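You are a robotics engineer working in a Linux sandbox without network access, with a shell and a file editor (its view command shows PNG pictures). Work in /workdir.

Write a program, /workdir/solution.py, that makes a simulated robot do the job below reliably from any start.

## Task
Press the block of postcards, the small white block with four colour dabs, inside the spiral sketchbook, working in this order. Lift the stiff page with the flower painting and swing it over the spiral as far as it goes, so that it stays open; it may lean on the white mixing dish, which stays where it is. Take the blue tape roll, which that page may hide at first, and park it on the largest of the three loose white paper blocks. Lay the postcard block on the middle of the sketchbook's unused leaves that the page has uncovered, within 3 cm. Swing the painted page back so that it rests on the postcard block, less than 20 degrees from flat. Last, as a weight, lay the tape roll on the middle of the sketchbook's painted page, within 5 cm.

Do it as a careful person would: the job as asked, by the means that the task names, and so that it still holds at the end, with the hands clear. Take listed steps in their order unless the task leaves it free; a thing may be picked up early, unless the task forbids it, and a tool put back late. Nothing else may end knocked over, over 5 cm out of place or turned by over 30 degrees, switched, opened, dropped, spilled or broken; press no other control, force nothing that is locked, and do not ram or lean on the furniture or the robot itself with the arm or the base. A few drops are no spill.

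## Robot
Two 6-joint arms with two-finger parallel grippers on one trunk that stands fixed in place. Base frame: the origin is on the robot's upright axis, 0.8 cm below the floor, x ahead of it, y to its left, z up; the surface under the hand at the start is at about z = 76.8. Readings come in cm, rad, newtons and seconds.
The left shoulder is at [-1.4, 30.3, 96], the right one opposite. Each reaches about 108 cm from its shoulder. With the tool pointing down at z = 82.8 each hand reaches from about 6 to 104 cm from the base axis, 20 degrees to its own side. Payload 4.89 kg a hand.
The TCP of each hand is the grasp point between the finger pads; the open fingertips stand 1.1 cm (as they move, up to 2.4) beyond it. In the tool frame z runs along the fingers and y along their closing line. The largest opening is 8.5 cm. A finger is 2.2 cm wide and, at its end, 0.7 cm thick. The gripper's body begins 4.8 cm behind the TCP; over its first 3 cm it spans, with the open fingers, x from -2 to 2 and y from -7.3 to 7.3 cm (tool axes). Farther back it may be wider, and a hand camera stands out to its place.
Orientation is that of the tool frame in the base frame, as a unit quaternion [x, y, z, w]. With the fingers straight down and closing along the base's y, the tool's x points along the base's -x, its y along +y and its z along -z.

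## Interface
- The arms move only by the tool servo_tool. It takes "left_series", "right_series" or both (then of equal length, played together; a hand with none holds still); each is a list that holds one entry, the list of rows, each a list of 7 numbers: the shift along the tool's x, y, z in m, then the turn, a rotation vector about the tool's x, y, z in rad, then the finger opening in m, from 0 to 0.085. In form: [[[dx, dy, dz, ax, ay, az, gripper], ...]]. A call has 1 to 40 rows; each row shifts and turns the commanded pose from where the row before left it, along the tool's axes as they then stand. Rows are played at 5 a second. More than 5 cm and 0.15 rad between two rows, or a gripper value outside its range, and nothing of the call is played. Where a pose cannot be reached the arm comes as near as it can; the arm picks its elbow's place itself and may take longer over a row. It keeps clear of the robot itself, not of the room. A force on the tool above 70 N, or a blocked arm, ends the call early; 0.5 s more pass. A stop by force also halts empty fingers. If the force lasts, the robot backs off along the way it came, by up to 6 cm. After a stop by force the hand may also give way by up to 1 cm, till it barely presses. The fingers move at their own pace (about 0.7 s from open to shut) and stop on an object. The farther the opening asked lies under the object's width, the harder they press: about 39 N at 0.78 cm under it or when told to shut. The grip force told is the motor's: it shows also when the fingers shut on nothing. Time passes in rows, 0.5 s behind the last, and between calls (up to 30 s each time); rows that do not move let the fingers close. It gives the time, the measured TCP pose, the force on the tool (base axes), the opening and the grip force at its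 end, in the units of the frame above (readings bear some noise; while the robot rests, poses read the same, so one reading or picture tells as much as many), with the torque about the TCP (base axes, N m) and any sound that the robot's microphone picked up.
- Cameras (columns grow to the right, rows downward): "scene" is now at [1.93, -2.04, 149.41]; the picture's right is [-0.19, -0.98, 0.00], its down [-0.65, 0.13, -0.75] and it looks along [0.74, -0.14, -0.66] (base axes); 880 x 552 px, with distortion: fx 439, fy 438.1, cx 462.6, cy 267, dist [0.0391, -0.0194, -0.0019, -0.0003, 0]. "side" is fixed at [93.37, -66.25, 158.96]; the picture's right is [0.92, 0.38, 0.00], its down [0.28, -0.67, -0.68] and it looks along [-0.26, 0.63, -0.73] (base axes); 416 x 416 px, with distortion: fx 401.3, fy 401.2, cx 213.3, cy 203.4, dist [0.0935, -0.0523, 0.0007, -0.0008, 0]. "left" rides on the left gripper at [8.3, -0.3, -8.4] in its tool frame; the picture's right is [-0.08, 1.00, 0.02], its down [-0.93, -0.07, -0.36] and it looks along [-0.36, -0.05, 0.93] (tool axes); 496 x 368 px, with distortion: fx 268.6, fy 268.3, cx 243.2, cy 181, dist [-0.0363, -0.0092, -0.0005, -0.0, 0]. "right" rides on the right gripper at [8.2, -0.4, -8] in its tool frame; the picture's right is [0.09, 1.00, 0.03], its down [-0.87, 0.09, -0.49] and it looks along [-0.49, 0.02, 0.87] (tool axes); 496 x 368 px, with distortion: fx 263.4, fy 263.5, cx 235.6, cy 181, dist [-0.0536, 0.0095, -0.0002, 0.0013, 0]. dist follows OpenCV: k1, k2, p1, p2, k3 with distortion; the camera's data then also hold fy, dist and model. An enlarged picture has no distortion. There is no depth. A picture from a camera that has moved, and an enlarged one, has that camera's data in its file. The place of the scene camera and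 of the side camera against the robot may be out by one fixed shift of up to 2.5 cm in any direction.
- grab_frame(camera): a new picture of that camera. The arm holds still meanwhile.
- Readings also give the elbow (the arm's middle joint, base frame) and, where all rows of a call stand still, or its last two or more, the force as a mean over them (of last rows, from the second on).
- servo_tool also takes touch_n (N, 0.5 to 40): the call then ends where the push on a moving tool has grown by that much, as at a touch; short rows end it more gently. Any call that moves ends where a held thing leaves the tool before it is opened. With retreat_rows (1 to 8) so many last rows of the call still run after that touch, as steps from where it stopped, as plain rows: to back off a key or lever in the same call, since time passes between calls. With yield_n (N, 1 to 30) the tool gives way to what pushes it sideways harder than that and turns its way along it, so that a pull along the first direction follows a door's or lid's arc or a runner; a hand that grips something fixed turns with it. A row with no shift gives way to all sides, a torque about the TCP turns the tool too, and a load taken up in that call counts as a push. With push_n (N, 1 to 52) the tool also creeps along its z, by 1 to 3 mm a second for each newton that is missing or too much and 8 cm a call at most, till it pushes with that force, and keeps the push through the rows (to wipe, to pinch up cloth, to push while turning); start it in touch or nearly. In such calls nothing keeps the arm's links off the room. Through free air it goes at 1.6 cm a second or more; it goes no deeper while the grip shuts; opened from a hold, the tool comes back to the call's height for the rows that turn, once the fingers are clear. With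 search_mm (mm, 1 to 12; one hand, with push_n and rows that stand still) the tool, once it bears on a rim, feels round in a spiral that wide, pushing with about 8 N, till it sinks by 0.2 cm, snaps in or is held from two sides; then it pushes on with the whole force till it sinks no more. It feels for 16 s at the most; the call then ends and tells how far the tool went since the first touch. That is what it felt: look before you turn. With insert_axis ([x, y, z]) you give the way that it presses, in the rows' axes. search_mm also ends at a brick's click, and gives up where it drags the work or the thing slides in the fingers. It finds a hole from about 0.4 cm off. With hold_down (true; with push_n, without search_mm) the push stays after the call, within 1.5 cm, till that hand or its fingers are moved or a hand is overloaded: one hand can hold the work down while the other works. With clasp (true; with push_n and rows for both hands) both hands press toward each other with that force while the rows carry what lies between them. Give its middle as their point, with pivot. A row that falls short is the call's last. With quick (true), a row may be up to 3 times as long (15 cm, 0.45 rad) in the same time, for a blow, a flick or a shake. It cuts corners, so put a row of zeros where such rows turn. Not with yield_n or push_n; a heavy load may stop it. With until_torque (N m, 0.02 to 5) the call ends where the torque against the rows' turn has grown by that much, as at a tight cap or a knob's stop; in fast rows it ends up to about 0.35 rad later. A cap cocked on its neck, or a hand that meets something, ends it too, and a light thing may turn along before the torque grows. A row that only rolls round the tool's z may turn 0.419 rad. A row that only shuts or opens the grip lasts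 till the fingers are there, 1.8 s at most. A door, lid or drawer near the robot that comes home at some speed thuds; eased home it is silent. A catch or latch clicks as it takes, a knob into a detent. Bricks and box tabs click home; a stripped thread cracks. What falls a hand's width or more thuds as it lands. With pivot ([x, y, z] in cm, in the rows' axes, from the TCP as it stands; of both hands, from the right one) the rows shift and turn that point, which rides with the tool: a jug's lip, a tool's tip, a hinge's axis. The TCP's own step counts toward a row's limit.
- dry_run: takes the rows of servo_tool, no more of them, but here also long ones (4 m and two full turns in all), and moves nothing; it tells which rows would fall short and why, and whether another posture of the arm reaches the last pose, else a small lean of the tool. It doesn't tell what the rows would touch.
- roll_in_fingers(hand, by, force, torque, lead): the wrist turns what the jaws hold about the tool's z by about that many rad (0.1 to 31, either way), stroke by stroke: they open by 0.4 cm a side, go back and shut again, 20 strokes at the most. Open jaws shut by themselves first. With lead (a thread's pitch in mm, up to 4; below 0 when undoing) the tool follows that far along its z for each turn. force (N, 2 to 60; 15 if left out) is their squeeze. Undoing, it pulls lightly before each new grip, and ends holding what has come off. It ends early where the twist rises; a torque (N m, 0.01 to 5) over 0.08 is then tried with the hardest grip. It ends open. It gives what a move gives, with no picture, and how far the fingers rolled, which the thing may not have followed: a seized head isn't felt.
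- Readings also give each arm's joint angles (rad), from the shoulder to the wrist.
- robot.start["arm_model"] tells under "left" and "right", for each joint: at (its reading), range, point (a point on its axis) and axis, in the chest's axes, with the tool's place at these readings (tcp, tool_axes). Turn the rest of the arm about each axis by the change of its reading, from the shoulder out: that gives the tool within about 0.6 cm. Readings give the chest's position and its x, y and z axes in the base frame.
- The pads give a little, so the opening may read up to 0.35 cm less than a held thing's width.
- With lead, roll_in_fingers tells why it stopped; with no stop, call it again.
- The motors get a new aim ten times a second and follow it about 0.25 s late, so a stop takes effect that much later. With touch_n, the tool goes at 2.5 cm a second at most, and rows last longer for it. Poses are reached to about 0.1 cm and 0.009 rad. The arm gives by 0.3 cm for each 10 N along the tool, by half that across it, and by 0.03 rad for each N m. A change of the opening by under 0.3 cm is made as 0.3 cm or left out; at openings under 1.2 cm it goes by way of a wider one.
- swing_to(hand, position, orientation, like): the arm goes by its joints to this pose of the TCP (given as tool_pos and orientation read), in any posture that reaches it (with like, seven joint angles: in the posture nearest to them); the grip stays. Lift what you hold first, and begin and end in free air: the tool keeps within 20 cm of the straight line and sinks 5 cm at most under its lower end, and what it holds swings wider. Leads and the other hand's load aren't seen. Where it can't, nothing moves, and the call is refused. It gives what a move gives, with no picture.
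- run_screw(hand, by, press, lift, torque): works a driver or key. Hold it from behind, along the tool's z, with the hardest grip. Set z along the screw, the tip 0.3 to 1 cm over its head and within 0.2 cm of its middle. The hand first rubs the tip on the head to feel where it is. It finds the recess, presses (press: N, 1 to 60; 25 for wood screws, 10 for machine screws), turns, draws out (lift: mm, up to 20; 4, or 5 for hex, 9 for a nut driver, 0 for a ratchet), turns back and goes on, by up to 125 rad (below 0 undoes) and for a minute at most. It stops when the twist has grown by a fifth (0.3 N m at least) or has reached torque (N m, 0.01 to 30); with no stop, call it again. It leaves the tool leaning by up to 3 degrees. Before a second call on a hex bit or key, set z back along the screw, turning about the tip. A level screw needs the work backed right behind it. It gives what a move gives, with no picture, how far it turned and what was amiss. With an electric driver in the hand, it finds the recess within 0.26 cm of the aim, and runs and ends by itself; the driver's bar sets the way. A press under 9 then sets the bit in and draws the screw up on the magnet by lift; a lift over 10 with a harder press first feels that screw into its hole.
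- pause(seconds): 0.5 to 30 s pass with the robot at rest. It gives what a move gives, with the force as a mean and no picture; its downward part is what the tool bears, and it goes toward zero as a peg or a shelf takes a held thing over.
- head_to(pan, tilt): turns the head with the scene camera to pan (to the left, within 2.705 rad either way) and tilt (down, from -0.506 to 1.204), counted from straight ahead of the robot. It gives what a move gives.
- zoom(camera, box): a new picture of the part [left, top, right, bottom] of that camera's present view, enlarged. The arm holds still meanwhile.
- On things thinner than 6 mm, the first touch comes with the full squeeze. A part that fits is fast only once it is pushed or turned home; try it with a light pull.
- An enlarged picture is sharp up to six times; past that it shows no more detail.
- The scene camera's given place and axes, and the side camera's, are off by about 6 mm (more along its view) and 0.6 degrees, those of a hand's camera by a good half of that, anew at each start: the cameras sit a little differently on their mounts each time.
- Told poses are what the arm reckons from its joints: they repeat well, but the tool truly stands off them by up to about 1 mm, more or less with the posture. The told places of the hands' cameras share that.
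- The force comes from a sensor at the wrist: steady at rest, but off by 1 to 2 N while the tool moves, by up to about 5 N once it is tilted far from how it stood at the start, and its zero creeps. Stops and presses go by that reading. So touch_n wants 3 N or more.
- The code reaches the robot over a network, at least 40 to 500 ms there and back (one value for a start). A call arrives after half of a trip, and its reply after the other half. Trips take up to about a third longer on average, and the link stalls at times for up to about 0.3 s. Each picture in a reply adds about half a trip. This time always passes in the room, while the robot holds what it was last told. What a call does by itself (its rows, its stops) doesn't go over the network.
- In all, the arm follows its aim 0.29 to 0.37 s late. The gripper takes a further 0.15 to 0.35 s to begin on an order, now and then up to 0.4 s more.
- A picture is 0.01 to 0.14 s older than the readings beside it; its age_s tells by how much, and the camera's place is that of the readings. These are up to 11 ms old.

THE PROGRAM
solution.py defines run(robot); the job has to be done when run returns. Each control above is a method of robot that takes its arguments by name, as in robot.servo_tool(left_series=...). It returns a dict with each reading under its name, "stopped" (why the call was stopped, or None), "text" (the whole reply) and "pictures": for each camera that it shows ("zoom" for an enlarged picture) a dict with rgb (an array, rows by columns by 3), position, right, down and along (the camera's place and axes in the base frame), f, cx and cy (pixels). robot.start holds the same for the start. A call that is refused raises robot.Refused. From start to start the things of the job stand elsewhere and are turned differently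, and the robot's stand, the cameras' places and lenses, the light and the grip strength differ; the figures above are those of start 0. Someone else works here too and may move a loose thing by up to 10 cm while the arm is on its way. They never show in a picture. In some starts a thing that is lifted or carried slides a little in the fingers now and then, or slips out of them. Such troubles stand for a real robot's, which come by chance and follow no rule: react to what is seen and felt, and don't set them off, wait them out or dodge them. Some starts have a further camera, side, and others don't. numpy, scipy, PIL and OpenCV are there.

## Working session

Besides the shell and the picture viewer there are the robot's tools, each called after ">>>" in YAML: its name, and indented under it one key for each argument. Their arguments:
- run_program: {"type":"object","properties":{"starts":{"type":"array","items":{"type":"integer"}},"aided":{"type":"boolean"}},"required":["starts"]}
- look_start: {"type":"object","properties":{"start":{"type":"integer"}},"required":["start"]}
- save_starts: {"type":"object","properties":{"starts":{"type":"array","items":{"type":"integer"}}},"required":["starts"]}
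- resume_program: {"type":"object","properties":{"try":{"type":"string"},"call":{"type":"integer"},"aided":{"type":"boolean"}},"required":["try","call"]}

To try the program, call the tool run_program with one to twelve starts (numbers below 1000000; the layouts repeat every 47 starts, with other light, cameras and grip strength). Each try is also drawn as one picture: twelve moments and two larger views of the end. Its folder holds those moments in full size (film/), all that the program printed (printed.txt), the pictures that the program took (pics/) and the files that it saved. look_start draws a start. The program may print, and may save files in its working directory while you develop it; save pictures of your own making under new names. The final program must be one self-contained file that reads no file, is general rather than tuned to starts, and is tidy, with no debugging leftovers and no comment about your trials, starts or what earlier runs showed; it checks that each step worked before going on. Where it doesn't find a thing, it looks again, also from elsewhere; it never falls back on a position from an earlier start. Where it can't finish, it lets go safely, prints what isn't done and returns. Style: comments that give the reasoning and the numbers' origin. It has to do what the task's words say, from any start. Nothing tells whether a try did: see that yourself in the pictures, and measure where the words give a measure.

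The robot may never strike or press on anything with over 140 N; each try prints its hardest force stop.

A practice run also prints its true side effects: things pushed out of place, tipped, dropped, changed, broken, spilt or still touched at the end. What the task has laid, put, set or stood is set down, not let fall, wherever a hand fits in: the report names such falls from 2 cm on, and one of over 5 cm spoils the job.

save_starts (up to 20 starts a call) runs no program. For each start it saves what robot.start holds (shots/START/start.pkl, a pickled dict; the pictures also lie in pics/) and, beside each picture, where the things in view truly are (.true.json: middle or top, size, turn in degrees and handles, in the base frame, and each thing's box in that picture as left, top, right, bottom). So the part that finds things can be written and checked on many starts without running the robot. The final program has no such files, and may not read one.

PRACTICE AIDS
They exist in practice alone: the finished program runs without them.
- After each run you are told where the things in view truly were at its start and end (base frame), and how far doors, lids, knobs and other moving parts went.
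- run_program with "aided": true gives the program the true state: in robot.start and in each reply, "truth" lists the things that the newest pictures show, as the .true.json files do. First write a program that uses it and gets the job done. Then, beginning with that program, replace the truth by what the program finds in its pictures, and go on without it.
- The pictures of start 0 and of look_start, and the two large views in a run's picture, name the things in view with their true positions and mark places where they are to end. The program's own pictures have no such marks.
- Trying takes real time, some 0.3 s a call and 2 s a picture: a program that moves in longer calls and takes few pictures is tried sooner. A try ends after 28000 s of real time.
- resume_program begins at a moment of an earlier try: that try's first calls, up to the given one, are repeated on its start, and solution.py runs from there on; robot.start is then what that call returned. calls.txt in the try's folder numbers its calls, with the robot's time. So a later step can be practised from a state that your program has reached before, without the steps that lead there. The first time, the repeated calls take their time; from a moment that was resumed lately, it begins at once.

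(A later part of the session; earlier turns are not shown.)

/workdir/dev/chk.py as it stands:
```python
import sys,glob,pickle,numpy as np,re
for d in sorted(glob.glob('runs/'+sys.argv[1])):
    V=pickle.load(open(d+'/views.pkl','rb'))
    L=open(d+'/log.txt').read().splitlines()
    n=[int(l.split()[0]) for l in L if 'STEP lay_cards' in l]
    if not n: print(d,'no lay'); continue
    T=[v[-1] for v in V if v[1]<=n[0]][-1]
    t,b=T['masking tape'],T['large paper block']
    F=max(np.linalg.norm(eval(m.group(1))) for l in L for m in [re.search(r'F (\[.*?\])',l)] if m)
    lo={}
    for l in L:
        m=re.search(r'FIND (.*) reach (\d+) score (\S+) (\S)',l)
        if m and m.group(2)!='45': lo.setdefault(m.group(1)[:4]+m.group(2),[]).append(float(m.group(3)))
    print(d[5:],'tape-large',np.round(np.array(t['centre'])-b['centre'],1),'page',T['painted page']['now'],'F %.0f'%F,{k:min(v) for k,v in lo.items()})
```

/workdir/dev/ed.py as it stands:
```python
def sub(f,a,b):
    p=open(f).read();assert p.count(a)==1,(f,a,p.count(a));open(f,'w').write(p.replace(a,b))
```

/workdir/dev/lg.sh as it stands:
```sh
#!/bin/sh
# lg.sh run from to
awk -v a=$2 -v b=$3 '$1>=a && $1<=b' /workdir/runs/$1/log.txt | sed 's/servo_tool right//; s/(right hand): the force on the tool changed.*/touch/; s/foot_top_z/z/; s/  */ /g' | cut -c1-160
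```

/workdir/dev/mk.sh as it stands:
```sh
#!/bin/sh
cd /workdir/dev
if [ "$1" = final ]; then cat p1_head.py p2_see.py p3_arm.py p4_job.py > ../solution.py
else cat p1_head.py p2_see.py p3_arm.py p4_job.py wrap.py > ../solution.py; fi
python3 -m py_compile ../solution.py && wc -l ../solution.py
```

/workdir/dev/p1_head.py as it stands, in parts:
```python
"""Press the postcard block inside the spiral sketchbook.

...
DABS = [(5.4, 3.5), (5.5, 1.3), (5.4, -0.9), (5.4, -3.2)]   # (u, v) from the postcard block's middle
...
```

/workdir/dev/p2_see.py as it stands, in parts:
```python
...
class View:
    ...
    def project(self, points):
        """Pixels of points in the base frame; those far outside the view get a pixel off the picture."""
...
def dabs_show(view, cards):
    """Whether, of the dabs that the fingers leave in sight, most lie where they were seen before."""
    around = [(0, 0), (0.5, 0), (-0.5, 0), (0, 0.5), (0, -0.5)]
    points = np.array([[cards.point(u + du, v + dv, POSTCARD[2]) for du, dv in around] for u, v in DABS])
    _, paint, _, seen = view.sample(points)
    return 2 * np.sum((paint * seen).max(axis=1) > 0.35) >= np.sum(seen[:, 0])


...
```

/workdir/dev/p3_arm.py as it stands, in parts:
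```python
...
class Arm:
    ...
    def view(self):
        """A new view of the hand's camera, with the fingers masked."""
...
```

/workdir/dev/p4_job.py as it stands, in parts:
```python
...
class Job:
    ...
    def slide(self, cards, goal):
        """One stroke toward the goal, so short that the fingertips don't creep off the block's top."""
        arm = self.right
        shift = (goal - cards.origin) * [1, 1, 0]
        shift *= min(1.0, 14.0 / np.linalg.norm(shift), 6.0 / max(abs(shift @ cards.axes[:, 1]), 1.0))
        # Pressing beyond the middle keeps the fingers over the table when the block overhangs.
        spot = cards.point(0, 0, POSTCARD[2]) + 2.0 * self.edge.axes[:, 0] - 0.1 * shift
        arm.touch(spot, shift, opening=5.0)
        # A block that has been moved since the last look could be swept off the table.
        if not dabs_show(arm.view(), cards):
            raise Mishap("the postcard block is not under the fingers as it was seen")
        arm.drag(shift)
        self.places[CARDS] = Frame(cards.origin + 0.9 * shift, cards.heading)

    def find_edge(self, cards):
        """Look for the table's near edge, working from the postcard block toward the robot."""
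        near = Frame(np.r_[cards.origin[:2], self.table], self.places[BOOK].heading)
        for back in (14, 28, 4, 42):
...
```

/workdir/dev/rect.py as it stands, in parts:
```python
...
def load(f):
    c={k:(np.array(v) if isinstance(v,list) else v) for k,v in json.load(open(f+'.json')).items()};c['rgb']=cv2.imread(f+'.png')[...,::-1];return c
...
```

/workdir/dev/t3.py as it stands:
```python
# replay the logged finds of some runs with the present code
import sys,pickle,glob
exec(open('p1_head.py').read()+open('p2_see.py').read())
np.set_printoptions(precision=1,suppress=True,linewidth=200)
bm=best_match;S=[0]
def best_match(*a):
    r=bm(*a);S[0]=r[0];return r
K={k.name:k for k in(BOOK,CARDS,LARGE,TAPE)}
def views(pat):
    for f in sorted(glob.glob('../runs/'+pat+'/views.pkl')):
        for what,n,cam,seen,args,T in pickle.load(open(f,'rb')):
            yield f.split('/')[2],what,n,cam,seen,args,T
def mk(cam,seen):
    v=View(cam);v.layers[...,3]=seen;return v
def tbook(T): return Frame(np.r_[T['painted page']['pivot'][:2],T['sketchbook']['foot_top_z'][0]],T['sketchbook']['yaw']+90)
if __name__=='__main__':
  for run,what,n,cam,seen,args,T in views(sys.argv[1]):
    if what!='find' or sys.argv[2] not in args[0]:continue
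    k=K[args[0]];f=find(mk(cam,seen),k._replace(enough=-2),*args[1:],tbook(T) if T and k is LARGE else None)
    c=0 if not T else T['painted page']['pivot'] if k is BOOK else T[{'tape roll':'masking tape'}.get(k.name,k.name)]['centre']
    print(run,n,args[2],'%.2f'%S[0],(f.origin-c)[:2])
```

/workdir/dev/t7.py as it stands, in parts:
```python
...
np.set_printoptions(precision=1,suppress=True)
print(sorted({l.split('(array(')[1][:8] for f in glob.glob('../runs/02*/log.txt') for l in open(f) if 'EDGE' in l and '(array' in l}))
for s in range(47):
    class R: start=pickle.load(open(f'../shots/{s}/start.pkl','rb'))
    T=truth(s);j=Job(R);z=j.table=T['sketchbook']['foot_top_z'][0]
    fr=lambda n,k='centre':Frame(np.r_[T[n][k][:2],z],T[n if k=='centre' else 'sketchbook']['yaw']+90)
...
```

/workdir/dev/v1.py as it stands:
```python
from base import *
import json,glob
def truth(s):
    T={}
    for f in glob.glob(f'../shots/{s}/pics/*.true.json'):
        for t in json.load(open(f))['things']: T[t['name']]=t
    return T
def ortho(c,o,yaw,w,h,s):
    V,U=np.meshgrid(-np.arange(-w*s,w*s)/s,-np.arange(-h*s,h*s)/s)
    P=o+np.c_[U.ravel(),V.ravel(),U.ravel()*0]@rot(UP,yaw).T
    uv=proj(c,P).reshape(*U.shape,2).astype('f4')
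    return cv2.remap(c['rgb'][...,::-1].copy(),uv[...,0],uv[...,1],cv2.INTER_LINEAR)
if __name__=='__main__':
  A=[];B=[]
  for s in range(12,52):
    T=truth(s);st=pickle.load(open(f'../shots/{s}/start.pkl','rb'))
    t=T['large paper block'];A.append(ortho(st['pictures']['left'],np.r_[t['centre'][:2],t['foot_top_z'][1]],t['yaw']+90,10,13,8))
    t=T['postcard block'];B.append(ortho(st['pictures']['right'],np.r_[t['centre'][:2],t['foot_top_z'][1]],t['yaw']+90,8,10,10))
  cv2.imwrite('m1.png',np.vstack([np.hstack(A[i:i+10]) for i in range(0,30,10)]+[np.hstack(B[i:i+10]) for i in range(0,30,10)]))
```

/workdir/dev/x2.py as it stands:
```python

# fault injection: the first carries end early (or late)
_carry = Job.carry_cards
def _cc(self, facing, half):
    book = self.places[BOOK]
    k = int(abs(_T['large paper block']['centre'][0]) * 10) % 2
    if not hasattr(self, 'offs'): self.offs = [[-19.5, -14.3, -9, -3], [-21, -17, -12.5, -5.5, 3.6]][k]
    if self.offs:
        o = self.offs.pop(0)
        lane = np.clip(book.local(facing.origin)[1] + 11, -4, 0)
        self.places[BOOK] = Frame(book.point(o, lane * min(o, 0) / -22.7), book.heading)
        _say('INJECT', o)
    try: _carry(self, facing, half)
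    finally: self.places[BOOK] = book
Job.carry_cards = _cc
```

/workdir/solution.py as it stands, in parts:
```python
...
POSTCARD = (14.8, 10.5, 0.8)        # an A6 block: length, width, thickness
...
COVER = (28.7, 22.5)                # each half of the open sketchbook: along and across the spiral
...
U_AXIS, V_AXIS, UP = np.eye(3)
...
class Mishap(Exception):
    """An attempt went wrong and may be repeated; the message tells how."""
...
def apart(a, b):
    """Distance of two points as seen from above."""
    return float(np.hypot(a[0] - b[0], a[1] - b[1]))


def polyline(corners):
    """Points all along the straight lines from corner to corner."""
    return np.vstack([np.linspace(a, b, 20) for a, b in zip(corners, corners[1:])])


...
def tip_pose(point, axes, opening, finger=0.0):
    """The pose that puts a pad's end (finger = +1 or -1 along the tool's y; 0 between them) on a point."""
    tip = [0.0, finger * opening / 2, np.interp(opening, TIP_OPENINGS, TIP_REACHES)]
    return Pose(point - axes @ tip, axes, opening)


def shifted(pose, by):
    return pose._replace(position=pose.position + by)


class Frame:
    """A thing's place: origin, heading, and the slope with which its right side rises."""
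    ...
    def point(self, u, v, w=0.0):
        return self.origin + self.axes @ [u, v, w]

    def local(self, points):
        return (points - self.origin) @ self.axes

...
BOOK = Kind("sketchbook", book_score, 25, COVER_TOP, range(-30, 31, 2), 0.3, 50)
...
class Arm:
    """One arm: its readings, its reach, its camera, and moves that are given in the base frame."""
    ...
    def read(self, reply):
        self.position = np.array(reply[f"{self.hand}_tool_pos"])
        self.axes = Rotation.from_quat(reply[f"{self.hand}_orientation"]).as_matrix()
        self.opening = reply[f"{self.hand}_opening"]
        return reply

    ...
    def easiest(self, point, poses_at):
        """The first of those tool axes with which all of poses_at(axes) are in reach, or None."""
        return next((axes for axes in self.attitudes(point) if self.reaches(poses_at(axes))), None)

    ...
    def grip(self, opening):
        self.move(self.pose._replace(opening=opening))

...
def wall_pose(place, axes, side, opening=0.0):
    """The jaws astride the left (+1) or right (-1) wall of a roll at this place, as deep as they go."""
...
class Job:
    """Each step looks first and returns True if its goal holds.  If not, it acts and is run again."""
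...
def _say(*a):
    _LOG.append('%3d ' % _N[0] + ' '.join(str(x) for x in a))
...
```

```bash
cd /workdir; f(){ dev/lg.sh $@ | grep -E 'postcard block moved|sketchbook moved|push_n' | sed "s/{'push_n': 9}//; s/postcard block/pc/" | cut -c1-110; echo; }; f 030_start1000 100 118; f 030_start39 122 146;  f 030_start39 174 198; f 030_start41 118 130; f 030_start30 216 236
```

```text
100 pc moved [-0.2 0.1 -1.8] to [79.5, -25.9, 77.5] {'yaw': -94.0, 'tilt': 6, 'z': [76.4, 78.6]}
110 t 290.5 [69.39, -26.3, 79.74] F [1.6, -0.2, 4.7] op 5.07  
110 pc moved [-12.4 0.6 -0.1] to [67.1, -25.3, 77.4] {'yaw': -97.0, 'tilt': 2, 'z': [76.4, 78.5]}
110 sketchbook moved [-7.1 -2.1 0. ] to [87.3, -26.2, 77.3] {'yaw': -104.0, 'tilt': 0, 'z': [76.4, 78.2]}
117 t 307.3 [56.73, -26.33, 79.23] F [3.3, -0.5, 8.6] op 5.07  
117 pc moved [-10.6 -0.1 -0.5] to [56.5, -25.4, 76.8] {'yaw': -97.0, 'tilt': 0, 'z': [76.4, 77.2]}

122 pc moved [-0.3 0. -1.8] to [84.5, -4.4, 77.3] {'yaw': -86.0, 'tilt': 6, 'z': [76.2, 78.4]}
132 t 341.7 [86.74, -6.29, 79.93] F [-0.3, 1.5, 9.9] op 4.65  
132 pc moved [ 0.1 -1.3 0. ] to [84.6, -5.7, 77.4] {'yaw': -86.0, 'tilt': 0, 'z': [76.9, 77.8]}
139 t 357.5 [74.03, -6.19, 79.06] F [1.0, -0.7, 3.9] op 5.0  
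139 pc moved [-11.9 -0.1 -0.3] to [72.7, -5.7, 77.1] {'yaw': -89.0, 'tilt': 0, 'z': [76.2, 77.9]}
139 sketchbook moved [-4.6 -2.4 0. ] to [94.7, -4.1, 77.2] {'yaw': -96.0, 'tilt': 0, 'z': [76.2, 78.1]}
146 t 374.4 [62.04, -6.39, 79.05] F [3.1, -0.6, 9.5] op 5.05  
146 pc moved [-11.9 -0.4 -0.5] to [60.8, -6.0, 76.6] {'yaw': -90.0, 'tilt': 0, 'z': [76.2, 77.0]}

174 pc moved [ 0.4 0. -0.6] to [90.3, -3.1, 79.1] {'yaw': -85.0, 'tilt': 13, 'z': [77.0, 81.1]}
175 pc moved [-0.4 0. -1.7] to [89.9, -3.1, 77.4] {'yaw': -85.0, 'tilt': 0, 'z': [77.0, 77.8]}
185 t 472.4 [78.62, -3.93, 79.94] F [2.1, 0.5, 8.8] op 5.05  
185 pc moved [-12.4 -0.8 -0.1] to [77.5, -3.9, 77.3] {'yaw': -86.0, 'tilt': 8, 'z': [76.2, 78.5]}
192 t 489.0 [67.28, -5.48, 79.04] F [2.6, -0.4, 9.9] op 5.05  
192 pc moved [-11.1 -1.2 -0.5] to [66.4, -5.1, 76.6] {'yaw': -88.0, 'tilt': 0, 'z': [76.2, 77.0]}

118 pc moved [-0.3 0.1 -1.9] to [81.2, -21.4, 77.7] {'yaw': -91.0, 'tilt': 5, 'z': [76.7, 78.7]}
128 t 300.8 [71.13, -22.72, 79.83] F [1.1, 0.1, 2.3] op 5.04  
128 pc moved [-11.2 -1.1 0.1] to [70.0, -22.5, 77.7] {'yaw': -92.0, 'tilt': 2, 'z': [76.7, 78.8]}
128 sketchbook moved [-7.9 -2.9 0. ] to [90.5, -21.3, 77.7] {'yaw': -99.0, 'tilt': 0, 'z': [76.7, 78.6]}

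216 pc moved [ 0.3 0. -0.6] to [85.6, -16.4, 78.9] {'yaw': -94.0, 'tilt': 13, 'z': [76.8, 80.9]}
217 pc moved [-0.3 0. -1.7] to [85.3, -16.4, 77.2] {'yaw': -94.0, 'tilt': 0, 'z': [76.8, 77.6]}
227 t 544.3 [75.44, -19.47, 79.69] F [2.9, 0.8, 8.1] op 5.08  
227 pc moved [-11.9 -3.1 -0.1] to [73.4, -19.5, 77.1] {'yaw': -92.0, 'tilt': 0, 'z': [76.7, 77.6]}
234 t 558.9 [63.09, -19.24, 78.86] F [1.1, 0.0, 8.0] op 5.05  
234 pc moved [-11.3 0.3 -0.7] to [62.0, -19.2, 76.4] {'yaw': -93.0, 'tilt': 0, 'z': [76.0, 76.8]}
234 sketchbook moved [-2.9 -1.3 0. ] to [85.6, -17.5, 76.9] {'yaw': -99.0, 'tilt': 0, 'z': [76.0, 77.9]}
```

```bash
cd /workdir/dev; python3 - <<'E'
from ed import sub
sub('p4_job.py', '''        shift *= min(1.0, 14.0 / np.linalg.norm(shift), 6.0 / max(abs(shift @ cards.axes[:, 1]), 1.0))
        # Pressing beyond the middle keeps the fingers over the table when the block overhangs.
        spot = cards.point(0, 0, POSTCARD[2]) + 2.0 * self.edge.axes[:, 0] - 0.1 * shift
''', '''        # Pressing beyond the middle keeps the fingers over the table when the block overhangs.
        ahead, stroke = 2.0, 14.0
        # Pressed onto the sketchbook's edge, the block would take the book along.  So it is slid till its
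        # middle is at that edge, and from there on pressed at its near end, which stands on the table.
        onto_book = self.places[BOOK].local(cards.origin)[0] + COVER[0] / 2
        if onto_book > 2.5:
            stroke = min(stroke, onto_book)
        elif onto_book > -POSTCARD[0] / 2:
            ahead = 2.0 - POSTCARD[0] / 2
        shift *= min(1.0, stroke / np.linalg.norm(shift), 6.0 / max(abs(shift @ cards.axes[:, 1]), 1.0))
        spot = cards.point(0, 0, POSTCARD[2]) + ahead * self.edge.axes[:, 0] - 0.1 * shift
''')
E
cat > mkx.sh <<'E'
cd /workdir/dev; ./mk.sh; sed -i 's/gate = Frame(book.point(-COVER\[0\] \/ 2 - half - 1, lane), book.heading)/gate = Frame(book.point(-8, lane), book.heading)/' ../solution.py; cat x2.py >> ../solution.py
E
sh mkx.sh
```

```text
997 ../solution.py
```

>>> run_program:
  starts: [30,1000,39,41]
  aided: true

```text
start 30: the program ran to its end; ended at 378 s after 166 calls; force stops 0; side effects: none; picture: runs/031_start30/film.png
truly, at the start (base frame, cm): painted page middle [92.7, -13.6, 82.1], turned to 28.2 degrees (shut 0.0, open 180.0); masking tape middle [92.5, -14.2, 78.1], turned -91.0 degrees; large paper block middle [63.0, -4.4, 76.5], turned 105.0 degrees; postcard block middle [64.9, -23.2, 76.4], turned -91.0 degrees; sketchbook middle [92.7, -14.7, 76.9], turned -90.0 degrees
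truly, at the end (base frame, cm): painted page middle [92.9, 6.5, 80.0], turned to 161.1 degrees (shut 0.0, open 180.0); masking tape middle [63.0, -4.3, 78.3], turned -89.0 degrees; large paper block middle [63.0, -4.4, 76.5], turned 105.0 degrees; postcard block middle [78.1, -17.2, 77.1], turned -90.0 degrees; sketchbook middle [92.8, -14.7, 76.9], turned -90.0 degrees
truly, parts that move: painted page turns from 0 (shut) to 180 (open) degrees: 28.2 at the start, 28.2 to 161.1 on the way, 161.1 at the end; sketchbook cover turns from 0 (shut) to 180 (open) degrees: 180 at the start, 180 to 180 on the way, 180 at the end
116 Once more, because the postcard block is not under the fingers as it was seen.
123 Once more, because the postcard block is not under the fingers as it was seen.
130 Once more, because the postcard block is not under the fingers as it was seen.
137 Once more, because the postcard block is not under the fingers as it was seen.
144 Once more, because the postcard block is not under the fingers as it was seen.
151 Once more, because the postcard block is not under the fingers as it was seen.
158 Once more, because the postcard block is not under the fingers as it was seen.
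165 Once more, because the postcard block is not under the fingers as it was seen.
165 Stopped: ten attempts did not do it.  Not done: laying the postcard block on the leaves, swinging the page back, laying the tape roll on the page, taking the hands away.

start 1000: the program ran to its end; ended at 305 s after 128 calls; force stops 0; side effects: none; picture: runs/031_start1000/film.png
truly, at the start (base frame, cm): painted page middle [94.4, -23.1, 82.4], turned to 28.2 degrees (shut 0.0, open 180.0); masking tape middle [94.1, -23.7, 78.4], turned -96.0 degrees; large paper block middle [65.2, -10.5, 76.9], turned -92.0 degrees; postcard block middle [52.9, -26.7, 76.8], turned -96.0 degrees; sketchbook middle [94.3, -24.2, 77.3], turned -95.0 degrees; ochre yellow paint pan middle [81.6, -45.4, 77.2], turned -101.0 degrees
truly, at the end (base frame, cm): painted page middle [96.2, -3.3, 81.0], turned to 157.6 degrees (shut 0.0, open 180.0); masking tape middle [65.0, -11.2, 78.7], turned -96.0 degrees; large paper block middle [65.2, -10.5, 76.9], turned -92.0 degrees; postcard block middle [74.2, -26.3, 77.3], turned -95.0 degrees; sketchbook middle [94.3, -24.2, 77.3], turned -95.0 degrees
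truly, parts that move: painted page turns from 0 (shut) to 180 (open) degrees: 28.2 at the start, 28.2 to 157.6 on the way, 157.6 at the end; sketchbook cover turns from 0 (shut) to 180 (open) degrees: 180 at the start, 180 to 180 on the way, 180 at the end
71 Once more, because the postcard block is not under the fingers as it was seen.
78 Once more, because the postcard block is not under the fingers as it was seen.
85 Once more, because the postcard block is not under the fingers as it was seen.
92 Once more, because the postcard block is not under the fingers as it was seen.
99 Once more, because the postcard block is not under the fingers as it was seen.
106 Once more, because the postcard block is not under the fingers as it was seen.
113 Once more, because the postcard block is not under the fingers as it was seen.
120 Once more, because the postcard block is not under the fingers as it was seen.
127 Once more, because the postcard block is not under the fingers as it was seen.
127 Stopped: ten attempts did not do it.  Not done: laying the postcard block on the leaves, swinging the page back, laying the tape roll on the page, taking the hands away.

start 39: the program ran to its end; ended at 772 s after 287 calls; force stops 0; side effects: none; picture: runs/031_start39/film.png
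truly, at the start (base frame, cm): painted page middle [99.2, -0.7, 82.3], turned to 28.2 degrees (shut 0.0, open 180.0); masking tape middle [99.0, -1.3, 78.3], turned -87.0 degrees; large paper block middle [69.6, 12.2, 76.8], turned -114.0 degrees; postcard block middle [64.7, -13.5, 76.6], turned -87.0 degrees; sketchbook middle [99.2, -1.7, 77.2], turned -86.0 degrees
truly, at the end (base frame, cm): painted page middle [99.5, -2.0, 78.7], turned to 8.2 degrees (shut 0.0, open 180.0); masking tape middle [99.1, -2.6, 80.0], turned -74.0 degrees; large paper block middle [69.6, 12.2, 76.8], turned -114.0 degrees; postcard block middle [99.7, -1.8, 77.4], turned -86.0 degrees; sketchbook middle [99.5, -1.7, 77.2], turned -86.0 degrees
truly, parts that move: painted page turns from 0 (shut) to 180 (open) degrees: 28.2 at the start, 8.2 to 158 on the way, 8.2 at the end; sketchbook cover turns from 0 (shut) to 180 (open) degrees: 180 at the start, 180 to 180 on the way, 180 at the end
287 The postcard block is pressed in the sketchbook, under the tape roll.

start 41: the program ran to its end; ended at 782 s after 337 calls; force stops 0; side effects: none; picture: runs/031_start41/film.png
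truly, at the start (base frame, cm): painted page middle [98.2, -17.4, 82.8], turned to 28.2 degrees (shut 0.0, open 180.0); masking tape middle [98.0, -17.9, 78.8], turned -91.0 degrees; large paper block middle [60.3, -3.3, 77.3], turned 136.0 degrees; postcard block middle [64.0, -26.8, 77.1], turned -91.0 degrees; sketchbook middle [98.2, -18.4, 77.7], turned -90.0 degrees
truly, at the end (base frame, cm): painted page middle [98.5, 2.7, 81.2], turned to 158.1 degrees (shut 0.0, open 180.0); masking tape middle [60.2, -3.2, 79.1], turned -89.0 degrees; large paper block middle [60.3, -3.3, 77.3], turned 136.0 degrees; postcard block middle [98.3, -18.4, 78.0], turned -89.0 degrees; sketchbook middle [98.5, -18.3, 77.7], turned -90.0 degrees
truly, parts that move: painted page turns from 0 (shut) to 180 (open) degrees: 28.2 at the start, 28.2 to 158.1 on the way, 158.1 at the end; sketchbook cover turns from 0 (shut) to 180 (open) degrees: 180 at the start, 180 to 180 on the way, 180 at the end
268 Once more, because the postcard block is not under the fingers as it was seen.
275 Once more, because the postcard block is not under the fingers as it was seen.
282 Once more, because the postcard block is not under the fingers as it was seen.
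289 Once more, because the postcard block is not under the fingers as it was seen.
333 Stopped: ten attempts did not do it.  Not done: laying the postcard block on the leaves, swinging the page back, laying the tape roll on the page, taking the hands away.
```

```bash
cd /workdir; for d in runs/031*; do echo $d; grep -E 'INJECT|sketchbook moved|large paper block moved|STILL False|FIND post.*None' $d/log.txt | sed 's/  */ /g' | cut -c1-70; done
```

```text
runs/031_start1000
 58 INJECT -19.5
 71 STILL False
 78 STILL False
 85 STILL False
 92 STILL False
 99 STILL False
106 STILL False
113 STILL False
120 STILL False
127 STILL False
runs/031_start30
 65 INJECT -19.5
103 INJECT -14.3
116 STILL False
123 STILL False
130 STILL False
137 STILL False
144 STILL False
151 STILL False
158 STILL False
165 STILL False
runs/031_start39
 67 INJECT -19.5
105 INJECT -14.3
150 INJECT -9
203 INJECT -3
runs/031_start41
 65 INJECT -21
103 INJECT -17
141 INJECT -12.5
187 INJECT -5.5
240 INJECT 3.6
268 STILL False
275 STILL False
282 STILL False
289 STILL False
```

```bash
cd /workdir/dev; cat > t9.py <<'E'
from t3 import *
I=[]
for run,what,n,cam,seen,args,T in views('031*'):
    if what=='still' and (run[9:],n) in (('30',116),('1000',71),('41',268),('1000',48),('1000',47),('1000',46),('1000',45),('39',80),('41',78),('41',116)):
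        v=mk(cam,seen);c=Frame(*args[1:]);im=cam['rgb'].copy();im[seen==0,0]=120
        for p in v.project(np.array([c.point(u,w,.8) for u,w in DABS])):cv2.circle(im,tuple(int(x) for x in p),3,(255,0,255),1)
        cv2.putText(im,f'{run} {n} {dabs_show(v,c)}',(5,350),0,.6,(255,0,0),2);I.append(im)
I=(I+I)[:6];cv2.imwrite('m1.png',np.vstack([np.hstack(I[:3]),np.hstack(I[3:])])[...,::-1])
E
python3 t9.py
```

```text
(no output)
```

View /workdir/dev/m1.png

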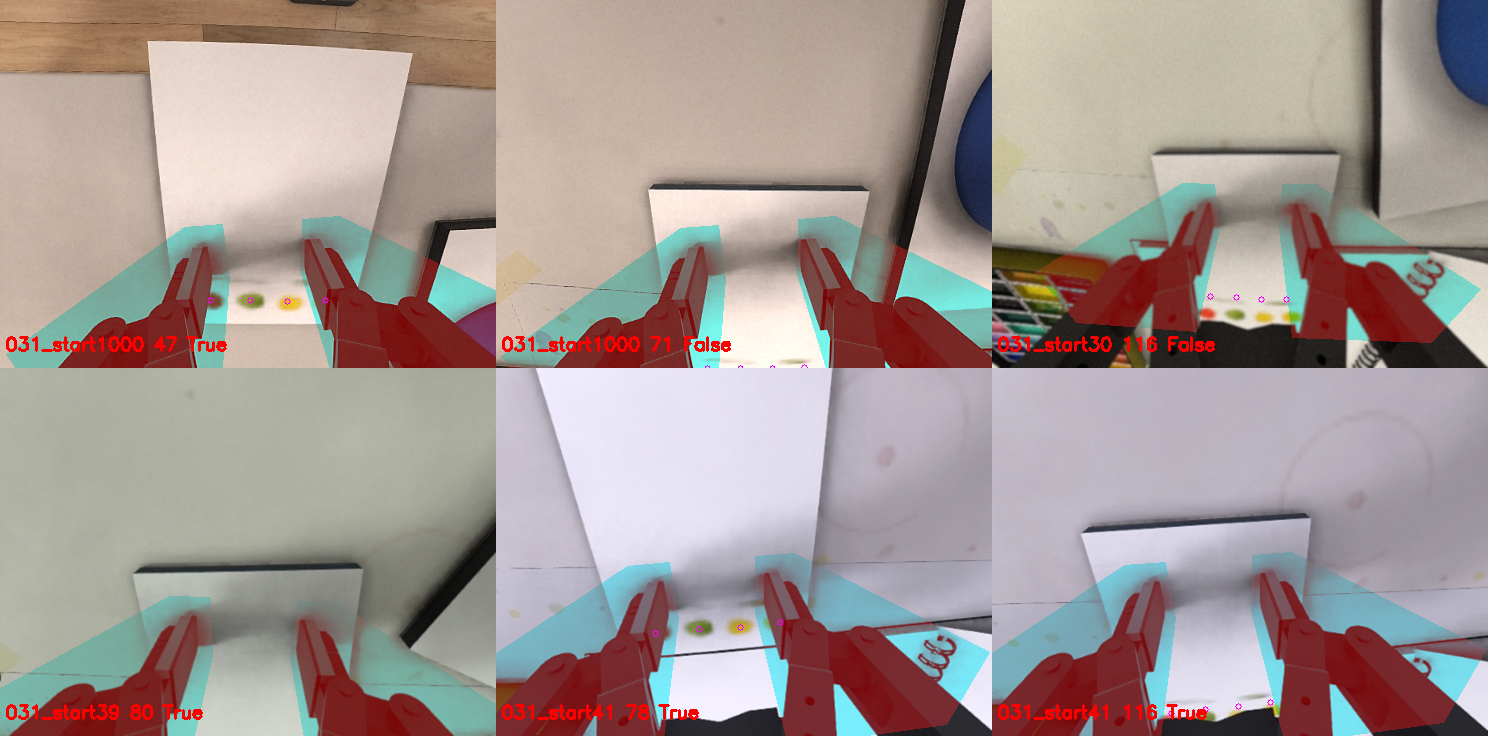

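```bash
cd /workdir/dev; python3 - <<'E'
from ed import sub
sub('p4_job.py', '''        if onto_book > 2.5:
            stroke = min(stroke, onto_book)
        elif onto_book > -POSTCARD[0] / 2:
''', '''        off_book = onto_book < -POSTCARD[0] / 2
        if onto_book > 2.5:
            stroke = min(stroke, onto_book)
        elif not off_book:
''')
sub('p4_job.py', "        if not dabs_show(arm.view(), cards):", "        if off_book and not dabs_show(arm.view(), cards):")
E
sh mkx.sh
```

```text
998 ../solution.py
```

>>> run_program:
  starts: [30,1000,41,28]
  aided: true

```text
start 30: the program ran to its end; ended at 711 s after 284 calls; force stops 0; side effects: none; picture: runs/032_start30/film.png
truly, at the start (base frame, cm): painted page middle [92.7, -13.6, 82.1], turned to 28.2 degrees (shut 0.0, open 180.0); masking tape middle [92.5, -14.2, 78.1], turned -91.0 degrees; large paper block middle [63.0, -4.4, 76.5], turned 105.0 degrees; postcard block middle [64.9, -23.2, 76.4], turned -91.0 degrees; sketchbook middle [92.7, -14.7, 76.9], turned -90.0 degrees
truly, at the end (base frame, cm): painted page middle [92.9, -14.9, 78.5], turned to 8.4 degrees (shut 0.0, open 180.0); masking tape middle [92.9, -14.7, 79.7], turned -91.0 degrees; large paper block middle [63.0, -4.3, 76.5], turned 105.0 degrees; postcard block middle [92.8, -14.6, 77.2], turned -90.0 degrees; sketchbook middle [92.9, -14.7, 76.9], turned -90.0 degrees
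truly, parts that move: painted page turns from 0 (shut) to 180 (open) degrees: 28.2 at the start, 8.3 to 161.1 on the way, 8.4 at the end; sketchbook cover turns from 0 (shut) to 180 (open) degrees: 180 at the start, 180 to 180 on the way, 180 at the end
284 The postcard block is pressed in the sketchbook, under the tape roll.

start 1000: the program ran to its end; ended at 747 s after 279 calls; force stops 0; side effects: none; picture: runs/032_start1000/film.png
truly, at the start (base frame, cm): painted page middle [94.4, -23.1, 82.4], turned to 28.2 degrees (shut 0.0, open 180.0); masking tape middle [94.1, -23.7, 78.4], turned -96.0 degrees; large paper block middle [65.2, -10.5, 76.9], turned -92.0 degrees; postcard block middle [52.9, -26.7, 76.8], turned -96.0 degrees; sketchbook middle [94.3, -24.2, 77.3], turned -95.0 degrees; ochre yellow paint pan middle [81.6, -45.4, 77.2], turned -101.0 degrees
truly, at the end (base frame, cm): painted page middle [94.2, -24.4, 78.7], turned to 7.6 degrees (shut 0.0, open 180.0); masking tape middle [94.2, -24.9, 80.0], turned -95.0 degrees; large paper block middle [65.2, -10.5, 76.9], turned -92.0 degrees; postcard block middle [93.9, -24.6, 77.6], turned -95.0 degrees; sketchbook middle [94.3, -24.2, 77.3], turned -95.0 degrees
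truly, parts that move: painted page turns from 0 (shut) to 180 (open) degrees: 28.2 at the start, 7.6 to 157.7 on the way, 7.6 at the end; sketchbook cover turns from 0 (shut) to 180 (open) degrees: 180 at the start, 180 to 180 on the way, 180 at the end
279 The postcard block is pressed in the sketchbook, under the tape roll.

start 41: the program ran to its end; ended at 821 s after 338 calls; force stops 0; side effects: none; picture: runs/032_start41/film.png
truly, at the start (base frame, cm): painted page middle [98.2, -17.4, 82.8], turned to 28.2 degrees (shut 0.0, open 180.0); masking tape middle [98.0, -17.9, 78.8], turned -91.0 degrees; large paper block middle [60.3, -3.3, 77.3], turned 136.0 degrees; postcard block middle [64.0, -26.8, 77.1], turned -91.0 degrees; sketchbook middle [98.2, -18.4, 77.7], turned -90.0 degrees
truly, at the end (base frame, cm): painted page middle [98.2, -18.3, 79.2], turned to 8.3 degrees (shut 0.0, open 180.0); masking tape middle [98.0, -18.5, 80.5], turned -91.0 degrees; large paper block middle [60.3, -3.3, 77.3], turned 136.0 degrees; postcard block middle [97.7, -18.2, 77.9], turned -90.0 degrees; sketchbook middle [98.3, -18.1, 77.7], turned -91.0 degrees
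truly, parts that move: painted page turns from 0 (shut) to 180 (open) degrees: 28.2 at the start, 8.3 to 158.1 on the way, 8.3 at the end; sketchbook cover turns from 0 (shut) to 180 (open) degrees: 180 at the start, 180 to 180 on the way, 180 at the end
23 Once more, because a finger came down on top of the tape roll.
338 The postcard block is pressed in the sketchbook, under the tape roll.

start 28: the program ran to its end; ended at 762 s after 271 calls; force stops 0; side effects: none; picture: runs/032_start28/film.png
truly, at the start (base frame, cm): painted page middle [95.9, -3.6, 81.5], turned to 28.2 degrees (shut 0.0, open 180.0); masking tape middle [95.7, -4.1, 77.5], turned -87.0 degrees; large paper block middle [59.0, 17.7, 76.0], turned -179.0 degrees; postcard block middle [60.0, -7.4, 75.9], turned -87.0 degrees; sketchbook middle [96.0, -4.6, 76.4], turned -86.0 degrees; forest green paint pan middle [85.0, -32.5, 76.3], turned -92.0 degrees; ochre yellow paint pan middle [85.2, -28.0, 76.3], turned -92.0 degrees; white paint pan middle [84.9, -36.9, 76.3], turned -92.0 degrees; crimson paint pan middle [85.4, -23.5, 76.3], turned -92.0 degrees; pine green paint pan middle [87.8, -32.7, 76.3], turned -92.0 degrees; lemon yellow paint pan middle [88.0, -28.0, 76.3], turned -92.0 degrees; blue grey paint pan middle [87.6, -37.2, 76.3], turned -92.0 degrees; rose madder paint pan middle [88.1, -23.5, 76.3], turned -92.0 degrees
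truly, at the end (base frame, cm): painted page middle [96.0, -4.8, 77.9], turned to 8.2 degrees (shut 0.0, open 180.0); masking tape middle [95.3, -4.7, 79.2], turned -82.0 degrees; large paper block middle [59.0, 17.7, 76.0], turned -179.0 degrees; postcard block middle [95.5, -4.6, 76.7], turned -86.0 degrees; sketchbook middle [96.0, -4.6, 76.4], turned -87.0 degrees
truly, parts that move: painted page turns from 0 (shut) to 180 (open) degrees: 28.2 at the start, 8.2 to 159.4 on the way, 8.2 at the end; sketchbook cover turns from 0 (shut) to 180 (open) degrees: 180 at the start, 180 to 180 on the way, 180 at the end
271 The postcard block is pressed in the sketchbook, under the tape roll.
```

```bash
cd /workdir; for d in runs/032*; do echo $d; grep -E 'INJECT|sketchbook moved|large paper block moved|STILL False|FIND post.*None' $d/log.txt | sed 's/  */ /g' | cut -c1-70; done
```

```text
runs/032_start1000
 58 INJECT -19.5
 95 INJECT -14.3
139 INJECT -9
191 INJECT -3
runs/032_start28
 65 INJECT -19.5
102 INJECT -14.3
139 INJECT -9
183 INJECT -3
runs/032_start30
 65 INJECT -19.5
102 INJECT -14.3
146 INJECT -9
197 INJECT -3
runs/032_start41
 73 INJECT -21
111 INJECT -17
148 INJECT -12.5
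193 INJECT -5.5
245 INJECT 3.6
```

```bash
cd /workdir/dev; cat > t10.py <<'E'
exec(open('t7.py').read().split('for s in range(47)')[0].replace('print(sorted','(sorted'))
for s in range(47):
    class R: start=pickle.load(open(f'../shots/{s}/start.pkl','rb'))
    T=truth(s);j=Job(R);z=j.table=T['sketchbook']['foot_top_z'][0];arm=j.right
    book=Frame(np.r_[T['painted page']['pivot'][:2],z],T['sketchbook']['yaw']+90)
    goal=Frame(np.r_[T['large paper block']['centre'][:2],z+1.1]);o=''
    for du,dv in((0,0),(4,0),(6,0),(6,3),(8,0),(8,3),(10,0)):
        tape=Frame(book.point(du,dv-11,.8))
        a=arm.easiest(tape.origin,lambda tool:[shifted(wall_pose(e,tool,-1),5*UP) for e in(tape,goal)])
        if a is not None:o+=' %d'%round(np.degrees(np.arccos(-a[2,2])));continue
        inw=(arm.shoulder-tape.origin)*[1,1,0]/apart(arm.shoulder,tape.origin);sp=tape.point(0,0,5)+3.8*inw
        o+=' draw' if arm.easiest(sp,lambda t:[tip_pose(sp,t,1.5)]) is not None else ' NO'
    if 'draw' in o or 'NO' in o:print(s,o)
E
python3 t10.py
grep -h 'masking tape moved' ../runs/0[1-3]*/log.txt | grep -E '^ *(2[0-9]|[89][0-9]) ' | sed -E 's/.*moved \[([^]]*)\].*/\1/' | awk '$3==0 && $1*$1+$2*$2>9 && $1*$1+$2*$2<120' | sort -u | tr '\n' '|'
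cat > x3.py <<'E'

# fault injection: the tape is dropped every few cm; the first grasp counts as out of reach
_go, _easy = Arm.go, Arm.easiest
_rng = np.random.default_rng()
def _g(self, *poses, **o):
    if o.get('step') == 3.0:
        P = polyline([self.position] + [p.position for p in poses])
        d = np.r_[0, np.cumsum(np.linalg.norm(np.diff(P, axis=0), axis=1))]
        at = _rng.uniform(6, 16)
        if d[-1] > at:
            i = np.searchsorted(d, at)
            _go(self, *poses[:i // 20], poses[i // 20]._replace(position=P[i]), **o)
            _say('INJECT'); self.grip(3.5); self.grip(0.0)
            raise Mishap('x')
    _go(self, *poses, **o)
def _e(self, point, f):
    if not hasattr(self, 'once'): self.once = 1; return None
    return _easy(self, point, f)
Arm.go, Arm.easiest = _g, _e
_p2 = print
def print(*a):
    if 'because x' not in a[0]: _p2(*a)
E
./mk.sh; cat x3.py >> ../solution.py
```

```text
1  25 35 35 45 45 45 draw
8  25 35 35 35 45 45 draw
9  25 35 35 45 45 45 draw
16  25 35 45 45 45 draw draw
28  15 25 35 35 45 45 draw
33  25 35 45 draw draw draw draw
39  35 45 draw draw draw draw draw
40  25 45 45 draw draw draw draw
44  25 35 35 35 45 45 draw
 0.8 -2.9  0. | 4.7 -4.1  0. | 5.8 -1.8  0. | 5.8 -2.7  0. | 6.1 -2.2  0. |-2.1 -5.8  0. |-3.   0.1  0. |-4.4  3.7  0. |-5.3 -5.9  0. |-5.8  1.4  0. |-5.9 -0.4  0. |5.5 2.6 0. |998 ../solution.py
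```

>>> run_program:
  starts: [15,38,40,43]
  aided: true

```text
start 15: the program ran to its end; ended at 517 s after 237 calls; force stops 0; side effects: none; picture: runs/033_start15/film.png
truly, at the start (base frame, cm): painted page middle [96.3, -12.6, 81.9], turned to 28.2 degrees (shut 0.0, open 180.0); masking tape middle [96.1, -13.2, 77.9], turned -93.0 degrees; large paper block middle [67.1, 14.5, 76.4], turned -171.0 degrees; postcard block middle [71.9, -20.4, 76.3], turned -93.0 degrees; sketchbook middle [96.3, -13.6, 76.8], turned -92.0 degrees
truly, at the end (base frame, cm): painted page middle [96.6, -13.9, 78.2], turned to 7.6 degrees (shut 0.0, open 180.0); masking tape middle [80.0, -13.5, 78.8], turned -158.0 degrees; large paper block middle [67.1, 14.5, 76.4], turned -171.0 degrees; postcard block middle [96.2, -14.2, 77.1], turned -92.0 degrees; sketchbook middle [96.6, -13.6, 76.8], turned -92.0 degrees
truly, parts that move: painted page turns from 0 (shut) to 180 (open) degrees: 28.2 at the start, 7.5 to 158.7 on the way, 7.6 at the end; sketchbook cover turns from 0 (shut) to 180 (open) degrees: 180 at the start, 180 to 180 on the way, 180 at the end
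61 Once more, because the tape roll is not in the fingers.
200 Once more, because a finger came down on top of the tape roll.
206 Once more, because a finger came down on top of the tape roll.
212 Once more, because a finger came down on top of the tape roll.
218 Once more, because a finger came down on top of the tape roll.
224 Once more, because a finger came down on top of the tape roll.
230 Once more, because a finger came down on top of the tape roll.
236 Once more, because a finger came down on top of the tape roll.
236 Stopped: ten attempts did not do it.  Not done: laying the tape roll on the page, taking the hands away.

start 38: the program ran to its end; ended at 534 s after 245 calls; force stops 0; side effects: masking tape was let fall 3 cm into its place; picture: runs/033_start38/film.png
truly, at the start (base frame, cm): painted page middle [92.4, -10.4, 82.0], turned to 28.2 degrees (shut 0.0, open 180.0); masking tape middle [92.2, -10.9, 78.0], turned -91.0 degrees; large paper block middle [58.1, 14.7, 76.4], turned -77.0 degrees; postcard block middle [53.5, -22.1, 76.3], turned -91.0 degrees; sketchbook middle [92.4, -11.4, 76.8], turned -91.0 degrees
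truly, at the end (base frame, cm): painted page middle [92.5, -11.6, 78.4], turned to 8.7 degrees (shut 0.0, open 180.0); masking tape middle [76.6, -11.2, 79.2], turned -2.0 degrees; large paper block middle [58.0, 15.0, 76.4], turned -77.0 degrees; postcard block middle [92.4, -11.1, 77.1], turned -91.0 degrees; sketchbook middle [92.5, -11.4, 76.8], turned -90.0 degrees
truly, parts that move: painted page turns from 0 (shut) to 180 (open) degrees: 28.2 at the start, 8.6 to 160.5 on the way, 8.7 at the end; sketchbook cover turns from 0 (shut) to 180 (open) degrees: 180 at the start, 180 to 180 on the way, 180 at the end
232 Once more, because a finger came down on top of the tape roll.
238 Once more, because a finger came down on top of the tape roll.
244 Once more, because a finger came down on top of the tape roll.
244 Stopped: ten attempts did not do it.  Not done: laying the tape roll on the page, taking the hands away.

start 40: the program ran to its end; ended at 207 s after 96 calls; force stops 0; side effects: none; picture: runs/033_start40/film.png
truly, at the start (base frame, cm): painted page middle [99.0, -2.5, 82.1], turned to 28.2 degrees (shut 0.0, open 180.0); masking tape middle [98.9, -3.1, 78.1], turned -83.0 degrees; large paper block middle [68.6, 18.5, 76.6], turned -158.0 degrees; postcard block middle [61.9, -11.0, 76.4], turned -83.0 degrees; sketchbook middle [99.2, -3.5, 76.9], turned -82.0 degrees
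truly, at the end (base frame, cm): painted page middle [96.4, 17.4, 80.4], turned to 158.6 degrees (shut 0.0, open 180.0); masking tape middle [70.5, 12.6, 78.4], turned -102.0 degrees; large paper block middle [68.6, 18.5, 76.6], turned -158.0 degrees; postcard block middle [61.9, -11.0, 76.4], turned -83.0 degrees; sketchbook middle [99.2, -3.5, 76.9], turned -82.0 degrees
truly, parts that move: painted page turns from 0 (shut) to 180 (open) degrees: 28.2 at the start, 28.2 to 158.6 on the way, 158.6 at the end; sketchbook cover turns from 0 (shut) to 180 (open) degrees: 180 at the start, 180 to 180 on the way, 180 at the end
48 Once more, because a finger came down on top of the tape roll.
95 Stopped: the large paper block is nowhere to be seen.  Not done: parking the tape roll on the large block, laying the postcard block on the leaves, swinging the page back, laying the tape roll on the page, taking the hands away.

start 43: the program ran to its end; ended at 512 s after 250 calls; force stops 0; side effects: masking tape was let fall 2 cm into its place; picture: runs/033_start43/film.png
truly, at the start (base frame, cm): painted page middle [94.5, -13.7, 81.2], turned to 28.2 degrees (shut 0.0, open 180.0); masking tape middle [94.2, -14.2, 77.2], turned -94.0 degrees; large paper block middle [63.9, 6.2, 75.7], turned 2.0 degrees; postcard block middle [60.6, -26.7, 75.5], turned -94.0 degrees; sketchbook middle [94.4, -14.7, 76.1], turned -93.0 degrees; forest green paint pan middle [81.7, -40.8, 76.0], turned -99.0 degrees; ochre yellow paint pan middle [82.4, -36.3, 76.0], turned -99.0 degrees; white paint pan middle [81.0, -45.2, 76.0], turned -99.0 degrees; crimson paint pan middle [83.2, -32.0, 76.0], turned -99.0 degrees; pine green paint pan middle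 [84.4, -41.3, 76.0], turned -99.0 degrees; lemon yellow paint pan middle [85.2, -36.7, 76.0], turned -99.0 degrees; blue grey paint pan middle [83.7, -45.8, 76.0], turned -99.0 degrees; rose madder paint pan middle [85.9, -32.3, 76.0], turned -99.0 degrees; black paint pan middle [87.1, -41.8, 76.0], turned -99.0 degrees; olive green paint pan middle [87.8, -37.4, 76.0], turned -99.0 degrees; raw umber paint pan middle [86.4, -46.2, 76.0], turned -99.0 degrees
truly, at the end (base frame, cm): painted page middle [94.8, -15.0, 77.5], turned to 7.7 degrees (shut 0.0, open 180.0); masking tape middle [76.8, -16.0, 78.0], turned -9.0 degrees; large paper block middle [63.9, 6.2, 75.7], turned 2.0 degrees; postcard block middle [94.1, -15.1, 76.3], turned -93.0 degrees; sketchbook middle [94.8, -14.7, 76.1], turned -93.0 degrees
truly, parts that move: painted page turns from 0 (shut) to 180 (open) degrees: 28.2 at the start, 7.7 to 161.5 on the way, 7.7 at the end; sketchbook cover turns from 0 (shut) to 180 (open) degrees: 180 at the start, 180 to 180 on the way, 180 at the end
237 Once more, because a finger came down on top of the tape roll.
243 Once more, because a finger came down on top of the tape roll.
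249 Once more, because a finger came down on top of the tape roll.
249 Stopped: ten attempts did not do it.  Not done: laying the tape roll on the page, taking the hands away.
```

```bash
cd /workdir; for d in runs/033*; do echo $d $(grep -c INJECT $d/log.txt) tilts $(grep -A2 INJECT $d/log.txt | grep 'tape moved' | sed -E "s/.*'tilt': ([0-9]+).*/\1/"); grep -E 'sketchbook moved|large paper block moved|FIND tape.*None' $d/log.txt | sed 's/  */ /g' | cut -c1-70; grep -m1 'tape moved' $d/log.txt | cut -c1-90; done; python3 dev/chk.py '033*' | cut -c1-62
```

```text
runs/033_start15 7 tilts 0 1 8 0 0 0 23
 24        masking tape moved [-5.5 -1.7  0. ] to [90.7, -14.9, 77.9] {'yaw': -93.0, 'tilt
runs/033_start38 11 tilts 5 0 0 0 7 0 9 0 9 17 23
 74 large paper block moved [-0.1 0.3 0. ] to [58.0, 15.0, 76.4] {'yaw
 24        masking tape moved [-5.4 -2.   0. ] to [86.8, -12.9, 78.0] {'yaw': -91.0, 'tilt
runs/033_start40 3 tilts 5 9 0
 24        masking tape moved [-5.4 -2.3  0. ] to [93.6, -5.3, 78.1] {'yaw': -83.0, 'tilt'
runs/033_start43 10 tilts 0 0 0 7 16 0 8 4 4 18
 24        masking tape moved [-5.5 -1.7  0. ] to [88.8, -15.9, 77.2] {'yaw': -94.0, 'tilt
033_start15 tape-large [ 0.1 -1.5  1.8] page 158.7 F 11 {'larg
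033_start38 tape-large [-0.8 -0.7  1.8] page 160.5 F 9 {'larg1
runs/033_start40 no lay
033_start43 tape-large [-0.3 -0.4  1.8] page 161.5 F 10 {'larg
```

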